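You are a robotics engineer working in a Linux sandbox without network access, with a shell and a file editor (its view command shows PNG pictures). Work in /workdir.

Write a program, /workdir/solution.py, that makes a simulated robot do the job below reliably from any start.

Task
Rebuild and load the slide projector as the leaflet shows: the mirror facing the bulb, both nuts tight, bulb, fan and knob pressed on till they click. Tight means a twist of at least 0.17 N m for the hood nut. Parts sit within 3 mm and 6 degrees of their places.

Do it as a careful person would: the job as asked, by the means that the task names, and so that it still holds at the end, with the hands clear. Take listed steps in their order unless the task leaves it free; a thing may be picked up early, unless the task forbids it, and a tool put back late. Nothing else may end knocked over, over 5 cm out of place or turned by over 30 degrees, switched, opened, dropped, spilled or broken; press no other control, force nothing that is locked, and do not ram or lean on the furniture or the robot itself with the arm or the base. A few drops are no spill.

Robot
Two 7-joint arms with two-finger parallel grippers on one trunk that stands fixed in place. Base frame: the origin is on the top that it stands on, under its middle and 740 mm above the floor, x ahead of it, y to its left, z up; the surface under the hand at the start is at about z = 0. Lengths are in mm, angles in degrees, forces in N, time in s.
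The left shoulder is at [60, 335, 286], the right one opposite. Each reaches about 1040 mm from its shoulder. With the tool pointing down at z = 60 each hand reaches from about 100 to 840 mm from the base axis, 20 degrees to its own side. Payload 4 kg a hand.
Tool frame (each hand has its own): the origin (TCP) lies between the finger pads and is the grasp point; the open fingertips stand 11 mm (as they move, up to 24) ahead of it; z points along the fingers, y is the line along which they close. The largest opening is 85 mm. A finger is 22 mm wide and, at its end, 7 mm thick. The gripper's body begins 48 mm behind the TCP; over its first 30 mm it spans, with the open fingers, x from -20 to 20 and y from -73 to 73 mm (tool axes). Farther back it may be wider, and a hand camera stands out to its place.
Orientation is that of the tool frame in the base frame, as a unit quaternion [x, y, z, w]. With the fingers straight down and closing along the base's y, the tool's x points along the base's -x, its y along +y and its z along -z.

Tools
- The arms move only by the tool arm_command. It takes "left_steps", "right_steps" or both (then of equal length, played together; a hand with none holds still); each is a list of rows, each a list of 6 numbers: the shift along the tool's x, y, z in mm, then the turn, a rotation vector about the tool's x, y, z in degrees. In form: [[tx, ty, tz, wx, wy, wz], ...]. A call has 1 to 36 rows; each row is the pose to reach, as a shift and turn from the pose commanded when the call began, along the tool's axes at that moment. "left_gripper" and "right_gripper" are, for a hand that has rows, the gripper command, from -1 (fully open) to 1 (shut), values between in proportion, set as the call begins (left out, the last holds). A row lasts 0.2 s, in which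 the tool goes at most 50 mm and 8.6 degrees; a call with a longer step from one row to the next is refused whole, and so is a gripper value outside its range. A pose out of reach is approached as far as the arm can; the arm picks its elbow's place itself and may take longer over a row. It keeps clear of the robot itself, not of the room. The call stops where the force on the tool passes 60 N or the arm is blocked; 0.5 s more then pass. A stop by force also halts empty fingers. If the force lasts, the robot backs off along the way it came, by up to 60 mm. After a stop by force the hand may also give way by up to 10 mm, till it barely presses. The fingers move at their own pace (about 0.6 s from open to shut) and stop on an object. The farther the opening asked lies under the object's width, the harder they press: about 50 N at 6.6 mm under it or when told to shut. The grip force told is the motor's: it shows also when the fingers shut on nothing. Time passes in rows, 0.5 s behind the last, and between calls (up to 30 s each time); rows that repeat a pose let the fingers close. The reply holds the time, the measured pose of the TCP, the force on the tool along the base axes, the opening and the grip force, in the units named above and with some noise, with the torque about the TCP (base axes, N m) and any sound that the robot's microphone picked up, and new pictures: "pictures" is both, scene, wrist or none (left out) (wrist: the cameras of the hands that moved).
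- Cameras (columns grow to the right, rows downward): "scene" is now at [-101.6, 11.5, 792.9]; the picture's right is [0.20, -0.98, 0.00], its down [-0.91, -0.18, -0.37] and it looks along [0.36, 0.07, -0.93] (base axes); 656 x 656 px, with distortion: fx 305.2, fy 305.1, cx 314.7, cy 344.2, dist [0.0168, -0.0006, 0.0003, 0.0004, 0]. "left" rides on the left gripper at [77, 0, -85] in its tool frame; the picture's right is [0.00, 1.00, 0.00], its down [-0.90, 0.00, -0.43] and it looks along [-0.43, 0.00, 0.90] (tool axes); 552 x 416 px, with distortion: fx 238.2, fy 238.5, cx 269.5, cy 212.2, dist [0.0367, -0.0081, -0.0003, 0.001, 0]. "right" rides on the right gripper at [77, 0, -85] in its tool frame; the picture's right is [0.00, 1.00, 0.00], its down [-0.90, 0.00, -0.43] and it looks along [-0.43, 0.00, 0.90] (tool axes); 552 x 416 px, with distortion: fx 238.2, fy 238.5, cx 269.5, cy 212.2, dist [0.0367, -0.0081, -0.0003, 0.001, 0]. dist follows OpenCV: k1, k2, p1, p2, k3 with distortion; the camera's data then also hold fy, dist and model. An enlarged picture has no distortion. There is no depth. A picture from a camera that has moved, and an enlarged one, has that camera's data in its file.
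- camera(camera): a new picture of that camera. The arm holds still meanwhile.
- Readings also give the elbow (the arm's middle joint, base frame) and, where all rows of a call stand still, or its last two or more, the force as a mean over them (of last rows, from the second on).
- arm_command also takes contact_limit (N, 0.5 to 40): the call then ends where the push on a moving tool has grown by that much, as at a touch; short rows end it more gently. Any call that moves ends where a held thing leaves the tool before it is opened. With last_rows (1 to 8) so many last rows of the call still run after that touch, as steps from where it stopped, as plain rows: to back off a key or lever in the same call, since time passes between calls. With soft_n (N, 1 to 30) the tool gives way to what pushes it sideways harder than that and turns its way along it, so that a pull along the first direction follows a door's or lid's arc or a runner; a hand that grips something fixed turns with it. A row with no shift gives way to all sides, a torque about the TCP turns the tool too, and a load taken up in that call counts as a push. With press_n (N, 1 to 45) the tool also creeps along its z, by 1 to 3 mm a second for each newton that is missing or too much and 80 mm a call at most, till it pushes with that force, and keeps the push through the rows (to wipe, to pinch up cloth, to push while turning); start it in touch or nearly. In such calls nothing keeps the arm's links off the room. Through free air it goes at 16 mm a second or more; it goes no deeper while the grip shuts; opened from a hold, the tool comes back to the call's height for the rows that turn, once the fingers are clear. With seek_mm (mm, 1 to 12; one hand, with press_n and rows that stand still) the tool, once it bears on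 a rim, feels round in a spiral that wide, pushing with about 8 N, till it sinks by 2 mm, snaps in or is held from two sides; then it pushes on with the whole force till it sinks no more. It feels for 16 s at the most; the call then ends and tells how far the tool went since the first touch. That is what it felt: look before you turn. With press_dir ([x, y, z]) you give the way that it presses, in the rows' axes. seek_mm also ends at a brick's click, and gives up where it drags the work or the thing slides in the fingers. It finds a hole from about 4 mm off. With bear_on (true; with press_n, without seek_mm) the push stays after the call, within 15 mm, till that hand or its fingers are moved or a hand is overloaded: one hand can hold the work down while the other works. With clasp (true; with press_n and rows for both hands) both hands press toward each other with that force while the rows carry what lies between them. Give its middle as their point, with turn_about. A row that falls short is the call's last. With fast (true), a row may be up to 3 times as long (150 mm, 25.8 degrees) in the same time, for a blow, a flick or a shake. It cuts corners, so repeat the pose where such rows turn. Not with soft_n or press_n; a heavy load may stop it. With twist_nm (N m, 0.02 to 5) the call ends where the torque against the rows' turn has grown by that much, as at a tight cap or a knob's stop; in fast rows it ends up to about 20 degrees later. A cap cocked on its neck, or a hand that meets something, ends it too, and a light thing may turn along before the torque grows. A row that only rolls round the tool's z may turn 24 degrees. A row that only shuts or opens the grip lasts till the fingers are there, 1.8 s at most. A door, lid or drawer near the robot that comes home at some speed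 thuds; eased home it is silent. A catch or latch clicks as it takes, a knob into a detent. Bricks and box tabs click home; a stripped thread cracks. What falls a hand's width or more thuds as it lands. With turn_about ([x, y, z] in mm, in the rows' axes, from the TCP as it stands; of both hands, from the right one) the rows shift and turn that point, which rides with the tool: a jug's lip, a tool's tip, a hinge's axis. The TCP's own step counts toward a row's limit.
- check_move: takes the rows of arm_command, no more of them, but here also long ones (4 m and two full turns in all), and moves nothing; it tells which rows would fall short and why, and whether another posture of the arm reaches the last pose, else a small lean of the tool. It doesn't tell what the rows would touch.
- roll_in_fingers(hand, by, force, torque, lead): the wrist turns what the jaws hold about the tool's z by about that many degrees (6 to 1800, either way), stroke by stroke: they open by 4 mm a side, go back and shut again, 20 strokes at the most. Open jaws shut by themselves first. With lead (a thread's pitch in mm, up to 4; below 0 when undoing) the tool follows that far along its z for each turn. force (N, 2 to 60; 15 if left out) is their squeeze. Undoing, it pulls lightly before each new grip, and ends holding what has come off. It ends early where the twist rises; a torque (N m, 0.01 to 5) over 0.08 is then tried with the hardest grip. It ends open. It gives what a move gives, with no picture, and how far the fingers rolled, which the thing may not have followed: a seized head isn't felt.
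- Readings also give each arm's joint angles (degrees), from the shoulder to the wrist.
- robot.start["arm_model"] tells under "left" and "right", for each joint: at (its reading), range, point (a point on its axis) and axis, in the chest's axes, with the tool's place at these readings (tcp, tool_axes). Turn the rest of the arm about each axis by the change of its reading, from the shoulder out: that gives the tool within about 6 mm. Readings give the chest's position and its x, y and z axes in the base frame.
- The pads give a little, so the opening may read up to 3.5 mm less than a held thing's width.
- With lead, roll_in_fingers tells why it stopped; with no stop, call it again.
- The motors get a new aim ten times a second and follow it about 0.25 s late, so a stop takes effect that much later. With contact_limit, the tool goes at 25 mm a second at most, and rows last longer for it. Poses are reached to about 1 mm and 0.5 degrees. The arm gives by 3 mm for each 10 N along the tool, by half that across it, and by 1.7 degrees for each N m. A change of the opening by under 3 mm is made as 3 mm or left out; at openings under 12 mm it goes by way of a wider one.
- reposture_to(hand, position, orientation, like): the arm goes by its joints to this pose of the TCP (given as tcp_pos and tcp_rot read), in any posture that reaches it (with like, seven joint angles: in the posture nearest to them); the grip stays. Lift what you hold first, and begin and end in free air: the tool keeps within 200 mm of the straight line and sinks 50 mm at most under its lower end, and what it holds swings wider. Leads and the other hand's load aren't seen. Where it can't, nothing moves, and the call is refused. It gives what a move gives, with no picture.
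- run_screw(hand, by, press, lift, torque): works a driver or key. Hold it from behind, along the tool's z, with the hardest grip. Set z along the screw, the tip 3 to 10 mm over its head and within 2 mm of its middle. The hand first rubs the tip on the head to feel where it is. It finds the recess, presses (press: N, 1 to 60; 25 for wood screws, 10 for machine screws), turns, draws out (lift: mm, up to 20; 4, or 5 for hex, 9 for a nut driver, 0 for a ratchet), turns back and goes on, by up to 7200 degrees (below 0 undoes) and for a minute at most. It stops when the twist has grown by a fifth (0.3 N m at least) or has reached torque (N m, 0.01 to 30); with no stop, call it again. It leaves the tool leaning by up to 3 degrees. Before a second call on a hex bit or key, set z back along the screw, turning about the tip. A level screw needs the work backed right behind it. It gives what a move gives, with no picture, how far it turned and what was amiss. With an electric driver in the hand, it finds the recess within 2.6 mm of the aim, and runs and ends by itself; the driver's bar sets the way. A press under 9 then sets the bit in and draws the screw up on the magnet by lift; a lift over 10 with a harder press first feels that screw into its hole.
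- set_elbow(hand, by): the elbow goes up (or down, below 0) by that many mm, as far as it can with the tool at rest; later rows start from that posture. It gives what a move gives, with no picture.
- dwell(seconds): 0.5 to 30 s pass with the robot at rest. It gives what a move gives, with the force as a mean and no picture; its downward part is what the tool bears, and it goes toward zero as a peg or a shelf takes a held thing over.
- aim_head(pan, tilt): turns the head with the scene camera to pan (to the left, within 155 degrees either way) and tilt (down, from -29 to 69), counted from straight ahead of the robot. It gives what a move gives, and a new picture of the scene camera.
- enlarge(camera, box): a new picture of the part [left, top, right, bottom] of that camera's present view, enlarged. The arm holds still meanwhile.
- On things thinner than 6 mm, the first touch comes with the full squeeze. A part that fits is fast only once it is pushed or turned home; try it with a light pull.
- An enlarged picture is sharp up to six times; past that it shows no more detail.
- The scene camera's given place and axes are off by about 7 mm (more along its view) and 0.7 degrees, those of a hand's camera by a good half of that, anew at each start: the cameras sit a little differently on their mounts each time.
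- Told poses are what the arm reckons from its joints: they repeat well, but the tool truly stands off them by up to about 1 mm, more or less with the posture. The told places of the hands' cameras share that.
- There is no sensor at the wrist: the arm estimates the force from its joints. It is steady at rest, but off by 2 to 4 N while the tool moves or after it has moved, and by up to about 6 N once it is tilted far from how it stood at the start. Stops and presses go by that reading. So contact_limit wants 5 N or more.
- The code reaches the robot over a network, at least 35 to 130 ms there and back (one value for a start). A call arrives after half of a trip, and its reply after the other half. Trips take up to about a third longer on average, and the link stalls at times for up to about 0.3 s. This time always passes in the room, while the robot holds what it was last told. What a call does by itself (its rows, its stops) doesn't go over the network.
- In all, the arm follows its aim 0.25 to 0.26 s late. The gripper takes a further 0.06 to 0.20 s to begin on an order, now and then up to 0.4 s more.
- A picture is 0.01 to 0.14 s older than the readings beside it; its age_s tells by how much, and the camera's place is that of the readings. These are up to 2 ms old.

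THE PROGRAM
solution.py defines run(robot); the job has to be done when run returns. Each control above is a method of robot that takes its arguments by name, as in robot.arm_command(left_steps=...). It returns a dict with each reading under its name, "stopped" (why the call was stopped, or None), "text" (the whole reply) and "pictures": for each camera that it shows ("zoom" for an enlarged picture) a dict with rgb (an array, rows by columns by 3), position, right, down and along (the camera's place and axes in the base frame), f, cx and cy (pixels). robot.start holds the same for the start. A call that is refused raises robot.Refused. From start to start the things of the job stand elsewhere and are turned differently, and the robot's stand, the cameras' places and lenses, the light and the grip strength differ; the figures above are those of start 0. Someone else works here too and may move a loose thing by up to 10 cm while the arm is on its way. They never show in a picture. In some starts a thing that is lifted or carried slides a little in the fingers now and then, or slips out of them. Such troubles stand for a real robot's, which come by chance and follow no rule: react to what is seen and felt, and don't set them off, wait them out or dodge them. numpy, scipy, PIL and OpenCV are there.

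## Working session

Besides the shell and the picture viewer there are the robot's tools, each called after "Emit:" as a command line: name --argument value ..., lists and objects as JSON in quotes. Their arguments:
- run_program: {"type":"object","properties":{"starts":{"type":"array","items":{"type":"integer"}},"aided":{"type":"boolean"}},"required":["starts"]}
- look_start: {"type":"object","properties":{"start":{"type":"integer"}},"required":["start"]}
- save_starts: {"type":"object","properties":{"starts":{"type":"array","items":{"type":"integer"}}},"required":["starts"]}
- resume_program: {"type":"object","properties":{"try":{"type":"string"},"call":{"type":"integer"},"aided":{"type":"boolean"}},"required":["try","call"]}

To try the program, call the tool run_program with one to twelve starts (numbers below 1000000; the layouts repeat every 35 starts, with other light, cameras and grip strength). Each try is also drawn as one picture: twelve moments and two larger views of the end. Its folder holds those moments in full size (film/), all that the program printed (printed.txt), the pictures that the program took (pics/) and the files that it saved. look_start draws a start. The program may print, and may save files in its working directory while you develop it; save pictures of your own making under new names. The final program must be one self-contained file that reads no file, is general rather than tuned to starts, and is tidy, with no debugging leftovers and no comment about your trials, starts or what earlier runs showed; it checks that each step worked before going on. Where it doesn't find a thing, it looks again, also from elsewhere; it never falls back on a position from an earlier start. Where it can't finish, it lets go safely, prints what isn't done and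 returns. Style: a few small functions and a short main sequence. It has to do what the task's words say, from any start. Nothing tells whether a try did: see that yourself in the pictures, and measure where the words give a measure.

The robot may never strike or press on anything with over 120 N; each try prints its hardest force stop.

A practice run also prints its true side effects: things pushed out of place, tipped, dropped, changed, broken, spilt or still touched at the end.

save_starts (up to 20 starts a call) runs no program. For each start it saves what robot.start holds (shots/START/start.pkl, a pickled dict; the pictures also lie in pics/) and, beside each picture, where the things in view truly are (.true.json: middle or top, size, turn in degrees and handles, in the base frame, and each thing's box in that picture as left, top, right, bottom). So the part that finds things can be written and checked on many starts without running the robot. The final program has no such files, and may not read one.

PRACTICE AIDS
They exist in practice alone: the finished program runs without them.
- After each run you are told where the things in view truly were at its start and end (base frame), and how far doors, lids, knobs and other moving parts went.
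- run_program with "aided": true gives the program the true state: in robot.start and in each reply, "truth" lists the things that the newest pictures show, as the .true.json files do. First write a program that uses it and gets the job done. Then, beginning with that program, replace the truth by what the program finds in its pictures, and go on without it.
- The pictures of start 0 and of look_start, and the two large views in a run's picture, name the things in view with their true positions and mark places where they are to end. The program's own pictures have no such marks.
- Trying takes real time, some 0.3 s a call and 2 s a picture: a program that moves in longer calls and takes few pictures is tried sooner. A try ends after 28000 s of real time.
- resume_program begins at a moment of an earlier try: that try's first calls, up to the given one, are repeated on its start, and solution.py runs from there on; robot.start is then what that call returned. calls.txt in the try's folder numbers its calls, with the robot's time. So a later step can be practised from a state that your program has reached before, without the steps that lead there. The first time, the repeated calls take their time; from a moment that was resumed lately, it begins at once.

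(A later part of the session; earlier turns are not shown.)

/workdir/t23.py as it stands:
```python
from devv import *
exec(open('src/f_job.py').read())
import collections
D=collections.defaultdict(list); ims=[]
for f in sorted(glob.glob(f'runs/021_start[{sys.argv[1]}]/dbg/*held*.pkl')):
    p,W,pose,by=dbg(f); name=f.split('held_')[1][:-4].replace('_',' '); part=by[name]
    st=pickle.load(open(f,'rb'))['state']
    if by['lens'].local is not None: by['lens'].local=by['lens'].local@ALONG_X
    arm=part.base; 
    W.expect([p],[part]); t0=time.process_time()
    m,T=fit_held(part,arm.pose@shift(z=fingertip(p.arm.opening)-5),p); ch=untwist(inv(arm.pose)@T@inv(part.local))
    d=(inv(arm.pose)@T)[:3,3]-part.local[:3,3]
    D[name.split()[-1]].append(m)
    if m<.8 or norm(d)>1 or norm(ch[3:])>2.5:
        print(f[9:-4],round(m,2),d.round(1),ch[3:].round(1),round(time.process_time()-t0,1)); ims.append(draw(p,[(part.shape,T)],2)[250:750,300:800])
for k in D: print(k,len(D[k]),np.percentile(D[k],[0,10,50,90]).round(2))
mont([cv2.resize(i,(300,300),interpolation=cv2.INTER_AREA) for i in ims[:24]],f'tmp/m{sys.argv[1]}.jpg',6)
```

```bash
cd /workdir; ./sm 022
```

```text
022_start35  L1.26 L1.10 #75| fan:l6 g1.1 p16:2.2 p30:0.9! #97| bulb:l8 g0.1 p16:2.0 p30:0.8! #124| mirr:l105* <<mirror it does not show in the fingers []>> L1.20 mirr:l99* <<mirror it does not show in the fingers []>> L1.18 mirr:l91* g-0.1 L1.55 mirr:r82 g-0.3 i1.29 #221| rear:l2 g-1.9 i-0.18 <<rear condenser the rear condenser does not show in its place []>> L0.92 rear:r0 g-0.7 i0.46 <<rear condenser the rear condenser does not show in its place []>> L1.01 #282| heat:l16 g0.3 i1.03 #301| fron:l18 g-0.5 i1.07 #318| REV0.92 hood:l1 g-1.4 i1.12 #342| rear:l4 g4.4 T1.3 #367| fron:r0 <<front nut it slipped out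 of the fingers []>> L1.22 fron:r11* <<front nut it slipped out of the fingers []>> L1.23 fron:r16* g0.6 L1.25 fron:l13 g5.7 T0.7 #461| knob:l4 g1.7 p16:2.5 p30:1.2! #484| lens:r3 g-0.9 i0.72 #505| maga:r0 g1.0 i0.79 #524| whit:l0 g-1.0 i0.37 <<white slide the white slide does not show in its place []>> L1.12 #552| blue:l0 g-1.4 i0.42 <<blue slide the blue slide does not show in its place []>> L0.92 #579| yell:l0 g-1.4 i0.43 <<yellow slide the yellow slide does not show in its place []>> L0.98 #606| gree:l0 g-1.6 i0.58 #624| red:l0 g-1.2 i0.82 #643| oran:l0 g-0.6 i1.12 #662| REV0.74 #673|
022_start36  L0.63 L1.09 L1.29 L1.23 #82| fan:l0 g1.9 p16:0.3 p30:-0.9! #107| bulb:r4* g-0.1 L1.36 bulb:r8 g-1.1 p16:2.0 p30:1.8 p40:0.7! #161| mirr:l100* <<mirror it does not show in the fingers []>> L1.29 mirr:l92* g0.1 L1.56 mirr:l98* g3.8 mirr:r0 g-1.3 i1.23 #252| rear:l16 g-0.8 i0.95 #270| heat:l16 g-0.6 i1.04 #287| fron:r14 g-1.8 i0.98 #306| REV0.8 hood:l1 g16.3 g16.4 g16.2 <<hood the hood does not go in ['body']>> L1.32 L1.17 hood:l5 g16.2 g16.4 g16.5 <<hood the hood does not go in ['body']>> L1.34 L1.18 hood:l9 <<hood the body is not where it was ['body']>> L1.32 L1.18 hood:l4 g16.1 g16.4 g16.3 <<hood the hood does not go in ['body']>> L1.32 L1.22 hood:l3 g16.0 g16.2 g16.0 <<hood the hood does not go in ['body']>> L1.34 L1.18 hood:l1 g16.3 g16.4 g16.3 <<hood the hood does not go in ['body']>> L1.33 L1.18 hood:l0 g16.1 g16.0 g16.3 <<hood the hood does not go in ['body']>> L1.34 L1.22 hood:l5 g16.5 g16.4 g16.4 <<hood the hood does not go in ['body']>> L1.33 L1.19 hood:l13 <<hood the body is not where it was ['body']>> L1.33 L1.20 hood:l9 g16.0 g16.1 g16.6 <<hood the hood does not go in ['body']>> L1.34 L1.18 hood:l4 g16.2 g16.2 g16.2 <<hood the hood does not go in ['body']>> L1.31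 L1.22 hood:l3 g15.6 g16.1 g15.8 <<hood the hood does not go in ['body']>> L1.33 L1.17 hood:l1 g16.1 g16.4 g16.2 <<hood the hood does not go in ['body']>> L1.30 L1.20 hood:l2 <<hood the hood is not in the fingers ['hood']>> L1.33 hood:r6 g15.3 g15.6 g15.6 <<hood the hood does not go in ['body']>> L1.26 L1.17 hood:l0 g15.8 g16.1 g15.9 <<hood the hood does not go in ['body']>> L1.33 L1.26 hood:l5 g16.1 g16.3 g16.4 <<hood the hood does not go in ['body']>> L1.30 L1.26 hood:l3 <<hood it slipped out of the fingers []>> L1.32 hood:r9 <<hood the body is not where it was ['body']>> L1.27 L1.24 hood:r6 g15.3 g15.3 g15.4 <<hood the hood does not go in ['body']>> #1175|
022_start37  L1.31 L1.04 #73| fan:r0 g0.9 p16:1.2 p30:1.2 p40:-0.0! #96| bulb:r11* g-2.4 L1.22 bulb:r8 g-0.1 p16:1.2 p30:0.1! #148| mirr:l105* <<mirror it does not show in the fingers []>> L1.25 mirr:l105* <<mirror it does not show in the fingers []>> L1.22 mirr:l105* <<mirror it does not show in the fingers []>> L1.28 mirr:r37 <<mirror the right arm did not get there: it fell short []>> L1.19 mirr:r37 g-0.8 i1.19 #287| rear:r0 <<rear condenser the rear condenser is not in the fingers ['optics rack']>> L0.78 L0.81 L0.98 rear:l6 g-0.5 i0.98 #339| heat:r16 <<heat filter the heat filter is not in the fingers ['optics rack']>> L0.90 L0.62 L0.47 L0.62 L0.52 L0.56 <<heat filter the heat filter is not to be seen ['heat filter']>> L1.13 heat:r45 g13.1 p16:10.2 p30:0.4 #472| fron:l13 <<front condenser the front condenser is not in the fingers ['optics rack']>> L0.89 L1.02 fron:l20 g-0.3 i0.82 #524| REV0.84 hood:l1 g-0.6 i1.08 #548| rear:r2 g5.7 T0.3 #571| fron:r2 g5.6 T0.8 #593| knob:r4 g1.4 p16:1.7 p30:0.4! #615| lens:r13 g0.0 i1.03 #633| maga:l0 g2.0 i0.98 #651| whit:r9 g-1.3 i1.07 #671| blue:l0 g-1.5 i1.16 #690| yell:r2 g-0.4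 i0.82 #709| gree:l0 g-0.2 i0.95 #727| red:l1 g-0.6 i0.96 #744| oran:l0 g-0.3 i1.04 #761| REV0.59 #772|
022_start38  L1.16 L1.24 #77| fan:r0 g1.3 p16:1.9 p30:0.6! #98| bulb:l4* g-0.0 L1.17 bulb:r8 g-0.5 p16:1.7 p30:0.1! #146| mirr:l104* <<mirror it does not show in the fingers []>> L1.26 mirr:l104* <<mirror it does not show in the fingers []>> L1.24 mirr:l96* g-0.7 L1.57 mirr:r86 g0.0 i1.32 #258| rear:l2 g-0.3 i1.14 #277| heat:l16 g-0.5 i1.17 #295| fron:l14 g-0.5 i0.90 #314| REV0.93 hood:l5 g0.5 i1.11 #340| rear:r2 g5.3 T-1.3 #366| fron:r1 g5.8 T1.8 #389| knob:r0 g0.9 p16:1.5 p30:1.6 p40:0.3! #414| lens:r4 g0.2 i0.91 #432| maga:r0 g1.5 i0.93 #449| whit:l0 g-0.3 i0.97 #467| blue:l0 g0.3 i0.99 #484| yell:l0 g-0.1 i1.09 #501| gree:l0 g0.1 i0.90 #518| red:l0 g-0.3 i0.90 #535| oran:l0 g-0.0 i1.23 #552| REV0.76 #562|
```

```bash
cd /workdir; ./lg 022_start38 'calibrate' | sed -n '1,200p' | grep -v '^there\|^pin\|^truth' | awk '/checkpoint mirror/{print;exit}{print}' | grep -v 'fan\|bulb' ; echo; ./lg 022_start36 | grep -E 'marks (hood|mirror)' | head -12; ./lg 022_start35 | grep -E 'marks (hood|mirror)'; ./lg 022_start37 | grep -E 'marks (hood|mirror)'
```

```text
calibrate right 6 0.73 [ 3.75 0.27 3.36 -0.31 -0.43 0.08] [229.4 100.1 -1.2 0. 0. 83.7] 
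calibrate left 6 0.72 [ 2.37 -1.89 -2.06 -0.05 -0.01 -0.38] [229.9 99.7 -0. 0. 0. 83.6] 
match leaflet 0.98 [523.8 103.2 0. -0. 0. -0. ] 
marks leaflet [0.] 
match hood 1.17 [537.1 519.4 -0. 0. 0. 56.4] 
marks hood [0.47 0.18] 
match slide rack 1.22 [ 182.7 -176.8 0. -0. 0. 105. ] 
marks slide rack [0.] 
match optics rack 1.10 [254.4 468.6 0.1 -0. 0. 88. ] 
marks optics rack [0.] 
match magazine 1.33 [ 351.3 -155.1 0.3 0. -0. 75.3] 
marks magazine [0.] 
match stand 1.47 [353.8 329.8 0. -0. -0. -0.3] 
marks stand [0.] 
match cradle 1.30 [ 449.7 -114.9 0. 0. -0. -90.2] 
marks cradle [0.] 
match front nut 1.25 [478.4 144.7 -0. 0. 0. -34.6] 
marks front nut [0.] 
match lens 1.21 [442.6 -37.1 22.9 -0.7 85.3 0.8] 
marks lens [0.] 
match knob 1.06 [ 478.5 -252.4 -0. 0. 0. -168.2] 
marks knob [0.] 
match rear nut 0.76 [ 591.5 -157. 0. -0. -0. 3.3] 
marks rear nut [0.] 
locate mirror 1.16 1.48 [255.1 451. 29.5 0. -0.2 88.1] [1]
match mirror 1.16 [255.1 451. 29.5 0. -0.2 88.1] 
marks mirror [0.61 0.06 0.61 0.06 0.61 0.06 0.61 0.06] 
locate hood 1.24 0.33 [537.2 519.4 -0.3 0.3 -0.1 56.4] [2]
match hood 1.24 [537.2 519.4 -0.3 0.3 -0.1 56.4] 
marks hood [0.4 0.25] 
==== checkpoint ready call 77 cpu 61.89 
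press 16 1.91 0 
press 30 0.61 1 
press 16 1.72 0 
press 30 0.12 1 
plan mirror 36.36 11.04 left 104 ('', array([ 310., -300., 3., 47., -81., 47.])) 
refit mirror 0.98 [ 0.4 -0.4 -0.02] [-0.01 0.01 1.45] [17]
held mirror 0.37 [ 2.36 0.13 -0.44 -0.09 -5. 0.07] [18]
trouble mirror it does not show in the fingers [] 
locate mirror 1.26 19.58 [253.9 450.3 29.1 0.5 0.1 88. ] [19]
match mirror 1.26 [253.9 450.3 29.1 0.5 0.1 88. ] 
marks mirror [0.26 0.36 0.27 0.36 0.26 0.36 0.27 0.36] 
plan mirror 40.38 15.06 left 104 ('', array([ 310., -300., 3., 47., -81., 47.])) 
refit mirror 1.02 [-0.02 0.54 0.11] [ 0. -0. 2.87] [20]
held mirror 0.21 [ 0.71 -0.23 2.42 -0.2 11.81 0.64] [21]
trouble mirror it does not show in the fingers [] 
locate mirror 1.24 19.47 [253.7 450.2 29. 0.4 -0.3 88.6] [22]
match mirror 1.24 [253.7 450.2 29. 0.4 -0.3 88.6] 
marks mirror [0.57 0.16 0.57 0.16 0.57 0.16 0.57 0.16] 
plan mirror 38.74 8.88 left 96 ('', array([ 310., -300., 3., 47., -81., 47.])) 
refit mirror 1.07 [ 0.52 -0.49 0.18] [0. 0. 0.78] [23]
held mirror 1.24 [-2.4 0.08 0.74 -0.57 2.36 0.31] [24]
held mirror 1.29 [-0.01 0.03 0.14 -0.02 0.2 0.06] [25]
gap mirror -0.78 [-0.78 -0.17 0.14] False 
locate mirror 1.57 0.69 [ 310.5 -300.1 2.5 47.1 -81.7 46.9] [26]
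match mirror 1.57 [ 310.5 -300.1 2.5 47.1 -81.7 46.9] 
marks mirror [0.08 0.8 0.08 0.8 0.08 0.8 0.08 0.8 ] 
plan mirror 18.03 16.25 right 86 0 
refit mirror 1.49 [ 0.89 0.61 -0.61] [-0.03 0.03 -0.05] [27]
held mirror 1.17 [ 0.53 0.02 0.21 0.05 -0.69 -0.05] [28]
held mirror 1.17 [-0.32 -0.03 0.15 0.03 0.43 0.07] [30]
gap mirror 0.09 [-1.25 0.32 0.09] False 
inspect mirror 1.32 [-0.48 -0.34 -0.13] [32]
==== checkpoint mirror call 258 cpu 149.54 

marks hood [0.52 0.23] 
marks mirror [0.55 0.21 0.55 0.21 0.55 0.21 0.55 0.21] 
marks hood [0.17 0.24] 
marks mirror [0.11 0.59 0.11 0.6 0.11 0.6 0.11 0.6 ] 
marks mirror [0.75 0.14 0.75 0.14 0.75 0.14 0.75 0.14] 
marks hood [0.46 0.19] 
marks hood [0.46 0.22] 
marks hood [0.44 0.21] 
marks hood [0.43 0.22] 
marks hood [0.44 0.19] 
marks hood [0.44 0.21] 
marks hood [0.44 0.2 ] 
marks hood [0.19 0.31] 
marks mirror [0.21 0.54 0.2 0.54 0.21 0.54 0.21 0.54] 
marks hood [0.25 0.15] 
marks mirror [0.53 0.07 0.52 0.07 0.52 0.07 0.53 0.06] 
marks mirror [0.46 0.03 0.46 0.02 0.46 0.03 0.45 0.02] 
marks mirror [0.72 0.15 0.72 0.15 0.72 0.15 0.72 0.15] 
marks hood [0.46 0.18] 
marks mirror [0.55 0.15 0.55 0.15 0.54 0.15 0.54 0.15] 
marks hood [0.19 0.19] 
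marks mirror [0.35 0.25 0.35 0.25 0.35 0.25 0.36 0.25] 
marks mirror [0.36 0.25 0.36 0.25 0.35 0.25 0.36 0.25] 
marks mirror [0.25 0.35 0.25 0.36 0.25 0.35 0.25 0.35] 
marks mirror [0.6 0.05 0.6 0.05 0.6 0.05 0.6 0.05] 
```

```bash
cd /workdir; ./lg 022_start36 | grep -E 'mirror' | cut -c1-140; ./dm 022_start38 1 1 1 19 26; cp tmp/m.jpg tmp/m1.jpg; ./dm 022_start38 3 0.66 18 21 24 28 32
```

```text
locate mirror 1.29 2.85 [246.5 290.4 29.1 0.2 0.3 -95.7] [3]
match mirror 1.29 [246.5 290.4 29.1 0.2 0.3 -95.7] 
marks mirror [0.55 0.21 0.55 0.21 0.55 0.21 0.55 0.21] 
plan mirror 46.69 10.99 left 100 ('', array([390., 160., 3., -47., 81., 47.])) 
refit mirror 0.94 [ 0.64 -0.44 0.42] [-0.01 0.01 1.37] [19]
held mirror 0.23 [ 0.05 0.17 -0.43 -0.16 0.18 0.16] [20]
trouble mirror it does not show in the fingers [] 
locate mirror 1.29 19.39 [246.8 290.2 28.9 0.6 -0.6 84.7] [21]
match mirror 1.29 [246.8 290.2 28.9 0.6 -0.6 84.7] 
marks mirror [0.11 0.59 0.11 0.6 0.11 0.6 0.11 0.6 ] 
plan mirror 46.74 8.79 left 92 ('', array([390., 160., 3., 91., 52., -91.])) 
refit mirror 0.99 [ 0.69 -0.32 0.46] [ 0. -0. 0.44] [22]
held mirror 1.22 [-0.79 0.08 -0.2 -0.07 0.81 -0.07] [23]
held mirror 1.25 [-0.99 0.12 0.83 0.23 1.15 -0.21] [24]
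gap mirror 0.18 [-0.18 0.88 -0.33] False 
locate mirror 1.56 4.37 [ 390.1 159.8 2.9 -110.2 29.8 110.2] [25]
match mirror 1.56 [ 390.1 159.8 2.9 -110.2 29.8 110.2] 
marks mirror [0.75 0.14 0.75 0.14 0.75 0.14 0.75 0.14] 
plan mirror 24.79 11.42 left 98 ('optics rack', array([247., 290., 29., 0., 0., -95.])) 
refit mirror 1.49 [ 0.11 -0.44 -0.01] [-0. 0. -0.07] [26]
held mirror 1.07 [ 0.71 0.21 0.49 0.14 0.59 -0.31] [27]
held mirror 0.89 [ 0.58 0.06 -0.1 -0.02 -1.17 -0.02] [29]
gap mirror 3.87 [1.05 0. 3.87] False 
plan mirror 1.36 1.24 right 0 0 
held mirror 1.04 [-0.1 -0.29 3.88 -0.11 -0.84 0.2 ] [32]
held mirror 1.06 [-0.46 -0.18 0.49 -0.14 0.23 -0.03] [34]
gap mirror -1.30 [-0.06 0.01 -1.3 ] False 
inspect mirror 1.23 [ 0.01 0.46 -0.35] [36]
==== checkpoint mirror call 252 cpu 150.31 
review [('mirror', np.float64(1.13)), ('rear condenser', np.float64(0.93)), ('heat filter', np.float64(1.04)), ('front condenser', np.float6
```

View /workdir/tmp/m1.jpg

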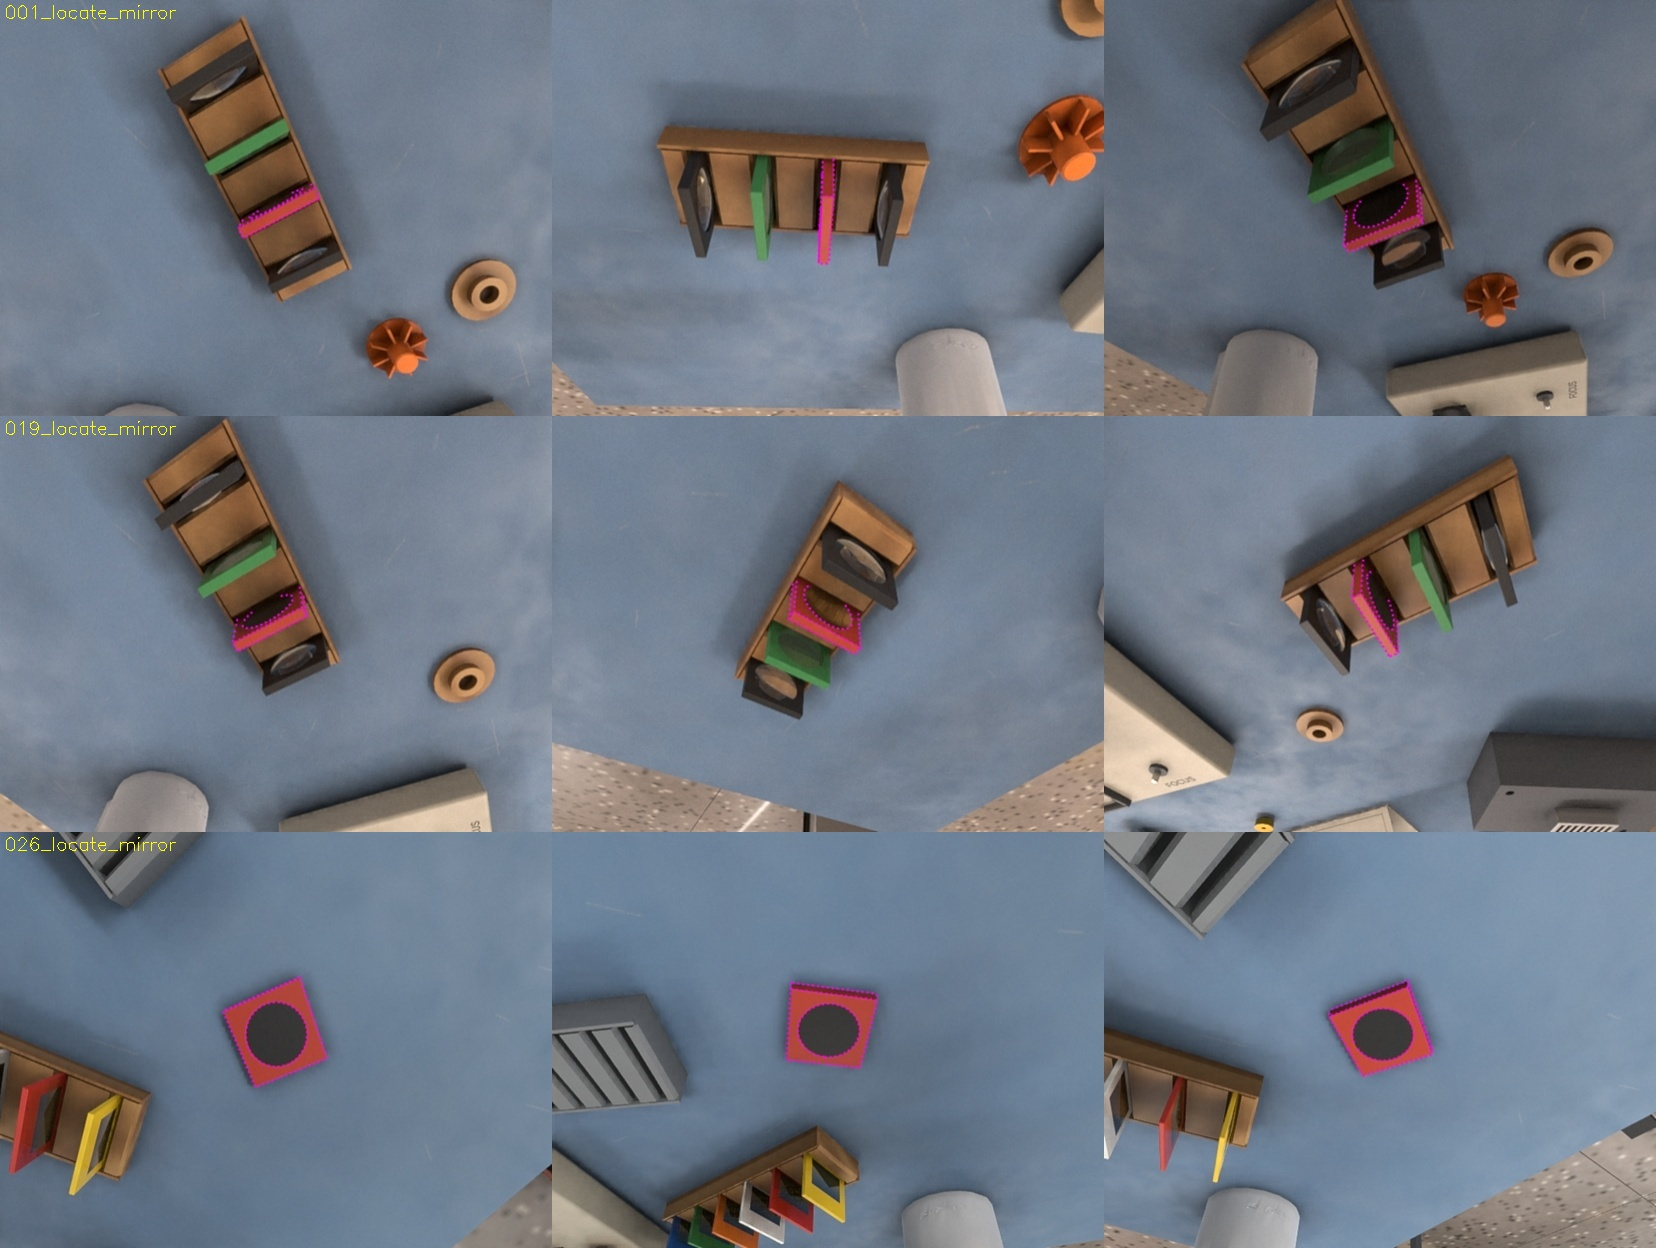

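View /workdir/tmp/m.jpg

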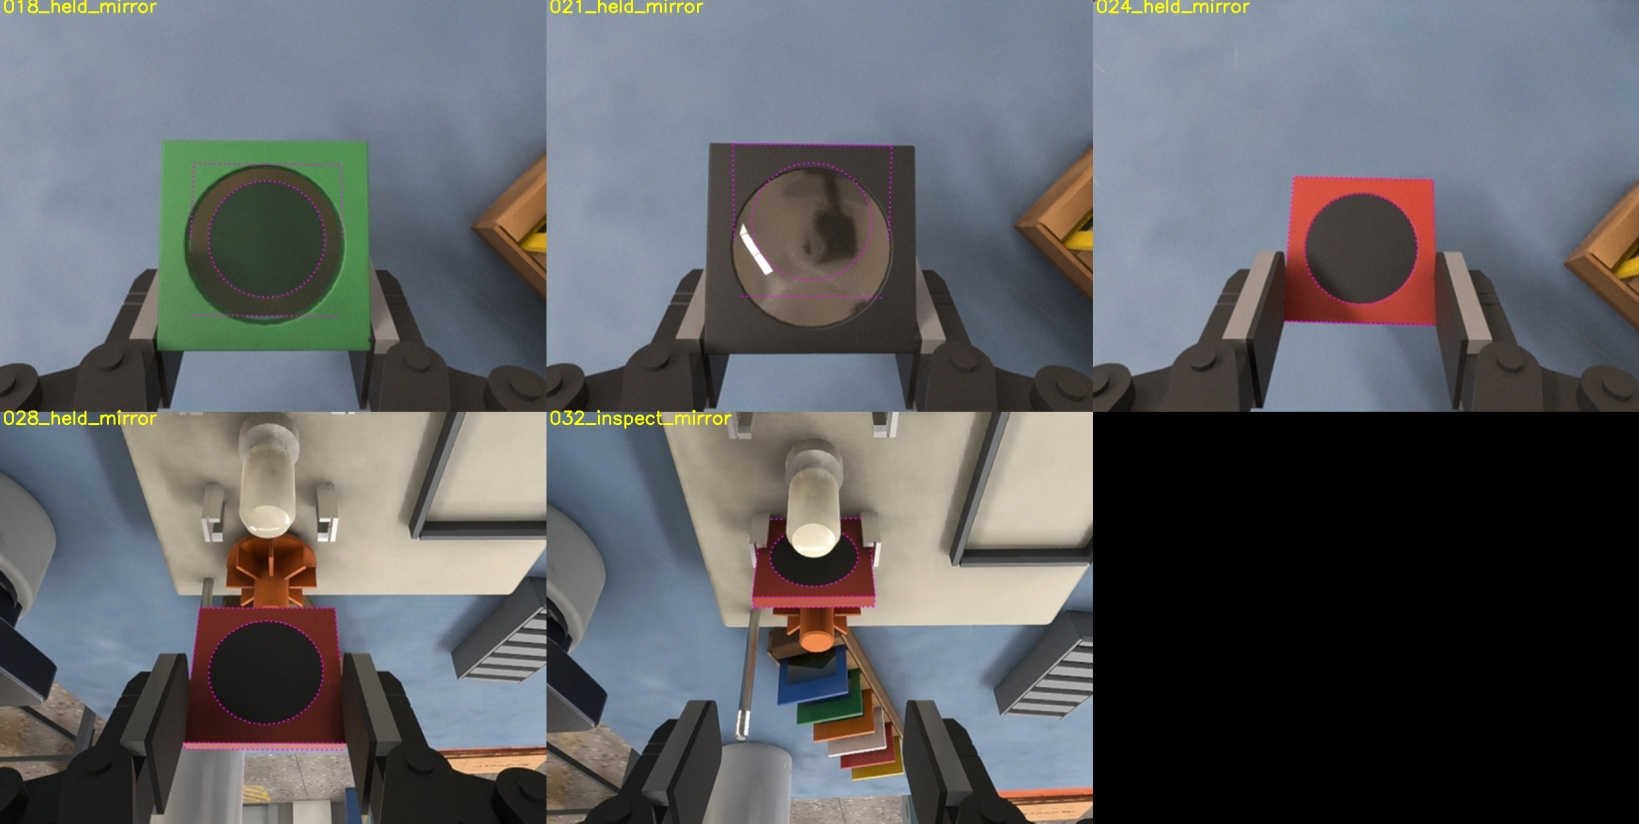

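```bash
cd /workdir; W=250 ./lg 022_start37 'plan mirror.*right 37' v | awk '/checkpoint mirror/{exit}{print}' | grep -v '^marks\|^match' | head -24; echo ...; ./lg 022_start37 'checkpoint mirror' | awk '/checkpoint front_c/{exit}{print}' | grep -v '^marks\|^match\|^there\|^truth' | cut -c1-150; ./lg 022_start35 'checkpoint mirror' | awk '/checkpoint rear_c/{exit}{print}' | grep -v '^marks\|^match\|^there' | cut -c1-150;  ./lg 022_start35 | grep '^inspect.*slide'
```

```text
plan mirror 40.35 37.35 right 37 0 
 #238 t=677.4 left 23 [ 258.4 54.7 -177.3 -32.7 -20.3 -35.7] -> [177.6, 164.0, 445.3] F[-0.1, 1.0, -0.3] o85.3 q[ 83 -45 1 117 19 72 -120] 
 #239 t=680.1 left 11 [250.7 -58.8 1.1 37.6 14.5 -3.8] -> [350.8, 349.7, 398.7] F[-0.3, 0.4, -0.2] o85.3 q[ 86 -27 50 101 30 92 -82] 
 #240 t=682.2 set_elbow left {'by': 35.46} -> [350.4, 349.2, 398.7] F[-1.0, -1.0, -0.1] o85.3 q[ 49 -15 34 101 15 83 -61] 
 #241 t=685.0 left 10 [ 141.8 -212.7 11.1 3.8 -10.1 -2.7] -> [300.4, 599.8, 400.1] F[-0.9, 0.6, -0.3] o85.3 q[ 12 13 77 84 -13 93 17] 
 #242 t=688.1 right 11 [-117.1 -225.7 1. -11.3 13.7 -15.2] {'right_gripper': 0.55} -> [388.4, -362.7, 399.7] F[0.1, 1.2, 0.2] o18.7 q[-104 -32 -68 90 -18 88 2] 
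 #243 t=689.9 set_elbow right {'by': 60.74} -> [388.3, -363.0, 399.8] F[0.3, 0.4, 0.6] o18.7 q[-96 -12 -88 90 4 85 -25] 
 #244 t=693.9 right 17 [-175.9 -94.4 -399.2 67.5 10.1 4.5] {'right_gripper': 0.55} -> [270.5, -79.6, 723.6] F[-0.3, -2.0, 1.4] o18.7 q[ -8 -29 -16 70 -32 81 -51] 
 #245 t=696.8 right 29 [-548.8 380.9 314.1 -17.7 19.4 -53. ] {'right_gripper': 0.55} -> [46.2, 135.6, 760.4] F[1.0, -2.3, 1.8] o18.7 q[-18 -39 -36 58 -54 80 -90] ["right hand out of reach, approached as far as the arm can: row 11 (row 11: the arm wou
trouble mirror the right arm did not get there: it fell short [] 
 #246 t=698.2 right 3 [0. 0. 0. 0. 0. 0.] {'right_gripper': 0.39} -> [47.1, 135.7, 760.3] F[1.2, -2.1, 1.5] o25.9 q[-18 -39 -36 58 -54 80 -90] 
 #247 t=699.1 right 2 [-0.1 -0.9 -0.4 -0. -0. -0. ] -> [47.1, 135.5, 761.5] F[1.0, -2.1, 1.3] o25.9 q[-18 -38 -36 58 -54 80 -90] 
 #248 t=704.8 reposture_to right -> [46.5, 135.7, 399.3] F[0.0, 1.0, 0.6] o25.9 q[ 90 21 -2 63 1 96 -140] 
 #249 t=708.1 right 9 [ 13.7 -27.9 30.3 2.9 -1.4 -38.3] {'right_gripper': -1.0} -> [77.3, 144.0, 369.3] F[1.0, 0.2, 0.7] o85.3 q[ 82 20 -8 70 3 86 -100] 
 #250 t=710.4 right 9 [ 38.7 -13.6 81.7 -0.3 0.1 -51. ] {'right_gripper': -1.0} -> [117.7, 155.2, 288.2] F[0.8, 0.5, 1.2] o85.3 q[ 73 25 -16 80 7 74 -48] 
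 #251 t=712.6 right 8 [ 27.4 18.6 91.3 -1.2 -2.5 -38.4] {'right_gripper': -1.0} -> [150.8, 163.7, 197.7] F[0.5, 1.3, 1.2] o85.3 q[ 66 33 -23 84 14 65 -11] 
 #253 t=716.0 right 13 [26. 18.3 -2.4 12.7 -7.4 46.2] {'right_gripper': -1.0} -> [173.7, 186.2, 200.2] F[1.8, 0.2, -0.2] o85.3 q[ 61 39 -16 75 -4 71 -39] 
 #254 t=719.0 right 12 [ 31.4 -5.5 -6.3 7.5 -14.5 42.9] {'right_gripper': -1.0} -> [197.7, 208.7, 201.5] F[0.2, 0.2, -0.2] o85.3 q[ 55 45 -11 67 -21 78 -67] 
 #256 t=721.8 right 10 [ 12.3 32.9 2.9 10.3 1.3 -36. ] {'right_gripper': -1.0} -> [200.9, 173.9, 192.5] F[1.0, -0.1, 0.0] o85.3 q[ 41 39 -23 87 -22 59 -25] 
 #257 t=724.4 right 10 [-10.3 45.3 3.9 1.2 12.2 -46.9] {'right_gripper': -1.0} -> [202.9, 131.8, 173.0] F[0.4, 0.6, 0.7] o85.3 q[ 25 34 -40 108 -18 35 22] 
 #258 t=727.0 right 10 [-38.4 23. 3.7 -10.7 2.4 -45.9] {'right_gripper': -1.0} -> [203.8, 93.1, 148.7] F[1.9, 0.4, 1.6] o85.3 q[ 20 31 -48 121 0 17 51] 
 #259 t=729.1 set_elbow right {'by': 24.20} -> [203.5, 93.5, 148.8] F[1.9, -0.5, 0.9] o85.3 q[ 33 26 -28 122 -35 20 84] 
locate mirror 1.19 4.89 [157.5 214.1 28.5 0.2 -0.1 -79.8] [26]
plan mirror 43.43 40.43 right 37 0 
...
==== checkpoint mirror call 287 cpu 158.06 
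plan rear condenser 1.69 1.49 right 0 0 
refit optics rack 0.57 [-0.39 -0.75 -0.13] [-0.01 -0.01 -0.81] [33]
trouble rear condenser the rear condenser is not in the fingers ['optics rack'] 
locate optics rack 0.78 2.56 [156.5 232.6 0. 0. -0. 100.4] [34]
locate optics rack 0.81 0.10 [156.5 232.5 0. -0. -0. 100.4] [35]
locate rear condenser 0.98 9.76 [164.3 189.7 26.8 -19.5 16.3 98.9] [36]
plan rear condenser 7.73 2.03 left 6 0 
refit rear condenser 1.39 [0.44 0.85 0.01] [-0. -0. 0.57] [37]
held rear condenser 1.07 [-1.08 0.11 0.08 0.06 3.16 0.05] [38]
pin body 0.69 [ 0.74 -0.49 -0.08 0.07] [39]
held rear condenser 1.11 [-0.2 0.07 0.08 0.13 0.35 0.07] [40]
pin body 0.72 [ 0.11 0.09 0.16 -0.11] [41]
gap rear condenser -0.53 [ 0.42 -0.26 -0.53] False 
inspect rear condenser 0.98 [-0.53 -0.01 -0.87] [42]
==== checkpoint rear_condenser call 339 cpu 169.66 
plan heat filter 7.46 5.33 right 16 0 
refit optics rack 0.85 [ 0.22 0.15 -0.11] [-0.03 0.02 -0.07] [43]
trouble heat filter the heat filter is not in the fingers ['optics rack'] 
locate optics rack 0.90 0.35 [156.5 232.6 0.2 -0. -0. 100.4] [44]
locate heat filter 0.62 15.72 [152.1 268. 23.2 -77.1 63.9 77.1] [45]
locate heat filter 0.47 5.83 [151.6 268. 23.2 61.1 74.2 -61.1] [46]
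locate heat filter 0.62 inf [ 154.9 250.6 21.8 -114.7 69.9 -93.6] [47]
locate heat filter 0.52 14.73 [150.2 267.7 23.2 -76.9 64. 76.9] [48]
locate heat filter 0.56 inf [ 152.2 251.8 18.9 -128. 71.2 -91.3] [49]
trouble heat filter the heat filter is not to be seen ['heat filter'] 
locate heat filter 1.13 11.15 [151.9 260.2 27.8 40.8 85.3 55.5] [50]
plan heat filter 20.25 12.76 right 45 0 
refit heat filter 1.18 [ 0.33 0.1 -0.56] [-0.01 0.01 -0.26] [51]
held heat filter 1.03 [-1.93 -0.34 1.08 0.13 2.03 0.23] [52]
pin body 0.79 [-0.19 -0.39 -0.53 0.09] [53]
held heat filter 1.03 [-0.11 -0.01 -0.06 -0.09 0.42 -0.04] [54]
pin body 0.88 [ 0.06 0.38 -0.11 -0.04] [55]
gap heat filter 13.18 [-0.11 0.45 13.18] False 
press 16 10.21 0 
press 30 0.41 0 
==== checkpoint heat_filter call 472 cpu 209.03 
plan front condenser 11.11 4.08 left 13 0 
refit optics rack 1.00 [-0.55 -0.59 -0.34] [0.02 0.01 0.22] [56]
trouble front condenser the front condenser is not in the fingers ['optics rack'] 
locate optics rack 0.89 2.99 [157.1 234.8 0.1 0. -0. 100.7] [57]
locate front condenser 1.02 9.02 [144.5 296.5 28.3 -89.6 45.6 -80.8] [58]
plan front condenser 19.20 12.14 left 20 0 
refit front condenser 1.22 [ 0.7 -0.66 0. ] [-0.03 0.01 0.63] [59]
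held front condenser 0.99 [ 0.08 0.23 0.72 0.45 -1.55 -0.17] [60]
pin body 0.75 [-0.84 -0.19 -0.02 0.2 ] [61]
held front condenser 1.05 [-0.15 0.06 0.37 0.14 0.12 -0.07] [62]
pin body 0.68 [ 0.11 0.32 -0.27 -0.1 ] [63]
gap front condenser -0.33 [ 0.25 -0.72 -0.33] False 
inspect front condenser 0.82 [ 0.12 0.04 -0.19] [64]
==== checkpoint mirror call 221 cpu 144.58 
plan rear condenser 3.28 2.50 left 2 0 
refit optics rack 0.94 [-0.88 -0.81 -0.86] [ 0.01 0.01 -0.08] [29]
held rear condenser 0.89 [-0.45 0.02 0.89 -0.05 -0.93 0.05] [30]
truth err(tool) [ 0.21 -0.68 -1.74] tilt 0 mine 0.94 
pin body 0.38 [-1.87 -0.33 -0.34 0.04] [31]
held rear condenser 0.89 [-0.9 0.02 0.32 0.08 0.79 -0.08] [32]
truth err(tool) [ 0.95 -0.34 -2.38] tilt 1 mine 0.82 
pin body 0.40 [-0.82 -0.09 0.15 0.23] [33]
gap rear condenser -1.99 [-6.91 -6.39 -1.99] False 
inspect rear condenser -0.18 [ 0.23 0. -0.12] [34]
truth err(tool) [ 8.35 -6.99 -1.61] tilt 0 mine 0.01 
trouble rear condenser the rear condenser does not show in its place [] 
locate rear condenser 0.92 11.31 [321.9 67.4 61.4 -0.5 -0.2 40.3] [35]
plan rear condenser 1.78 1.21 right 0 0 
refit rear condenser 1.18 [-1.83 0.21 -0.24] [0. 0.02 0.76] [36]
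held rear condenser 0.91 [-0.03 -0.04 -0.81 0.35 -0.13 0.04] [37]
truth err(tool) [ 1.7 0.47 -0.91] tilt 0 mine 0.27 
pin body 0.45 [ 0.77 0.76 0.09 -0.25] [38]
held rear condenser 0.81 [ 0.26 0.01 -0.29 0.04 -0.18 0.07] [39]
truth err(tool) [ 2.03 0.34 -1.02] tilt 0 mine 0.34 
pin body 0.43 [ 0.61 -0.05 -0.03 -0.03] [40]
gap rear condenser -0.79 [ 3.72 0.06 -0.79] False 
inspect rear condenser 0.46 [ 0.36 0.34 -0.22] [41]
truth err(tool) [-1.34 0.81 -0.06] tilt 0 mine 0.01 
trouble rear condenser the rear condenser does not show in its place [] 
locate rear condenser 1.01 6.10 [317.9 55.2 62.6 86.2 32.6 32.2] [42]
inspect white slide 0.37 [-0.52 -0.55 0.4 ] [104]
inspect blue slide 0.42 [-0.51 -0.54 0.32] [113]
inspect yellow slide 0.43 [-0.08 -0.11 0.12] [122]
inspect green slide 0.58 [-0.49 -0.35 0.27] [131]
inspect red slide 0.82 [-0.67 -0.28 -0.35] [139]
inspect orange slide 1.12 [ 0. -0.34 -0.16] [147]
```

```bash
cd /workdir; ls; wc -l src/*
```

```text
__pycache__
ba.py
bodyP.pkl
build.py
calib.pkl
devv.py
dm
ed.py
eng.py
fitbody.py
fitparts.py
gt.pkl
kin.py
lg
lib0.py
mkstates.py
mont.py
pics
runs
shots
sm
solution.py
src
src_old
start0
t1.py
t10.py
t11.py
t12.py
t13.py
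t14.py
t15.py
t16.py
t17.py
t18.py
t19.py
t2.py
t20.py
t21.py
t22.py
t23.py
t24.py
t25.py
t3.py
t4.py
t5.py
t6.py
t7.py
t8.py
t9.py
tmp
views2.pkl
x1.py
x2.py
x3.py
      0 src/__pycache__
     95 src/a_geo.py
    210 src/b_shapes.py
    264 src/c_vision.py
    306 src/d_things.py
    148 src/e_arms.py
    397 src/f_job.py
     24 src/g_main.py
     99 src/z_dev.py
   1543 total
```

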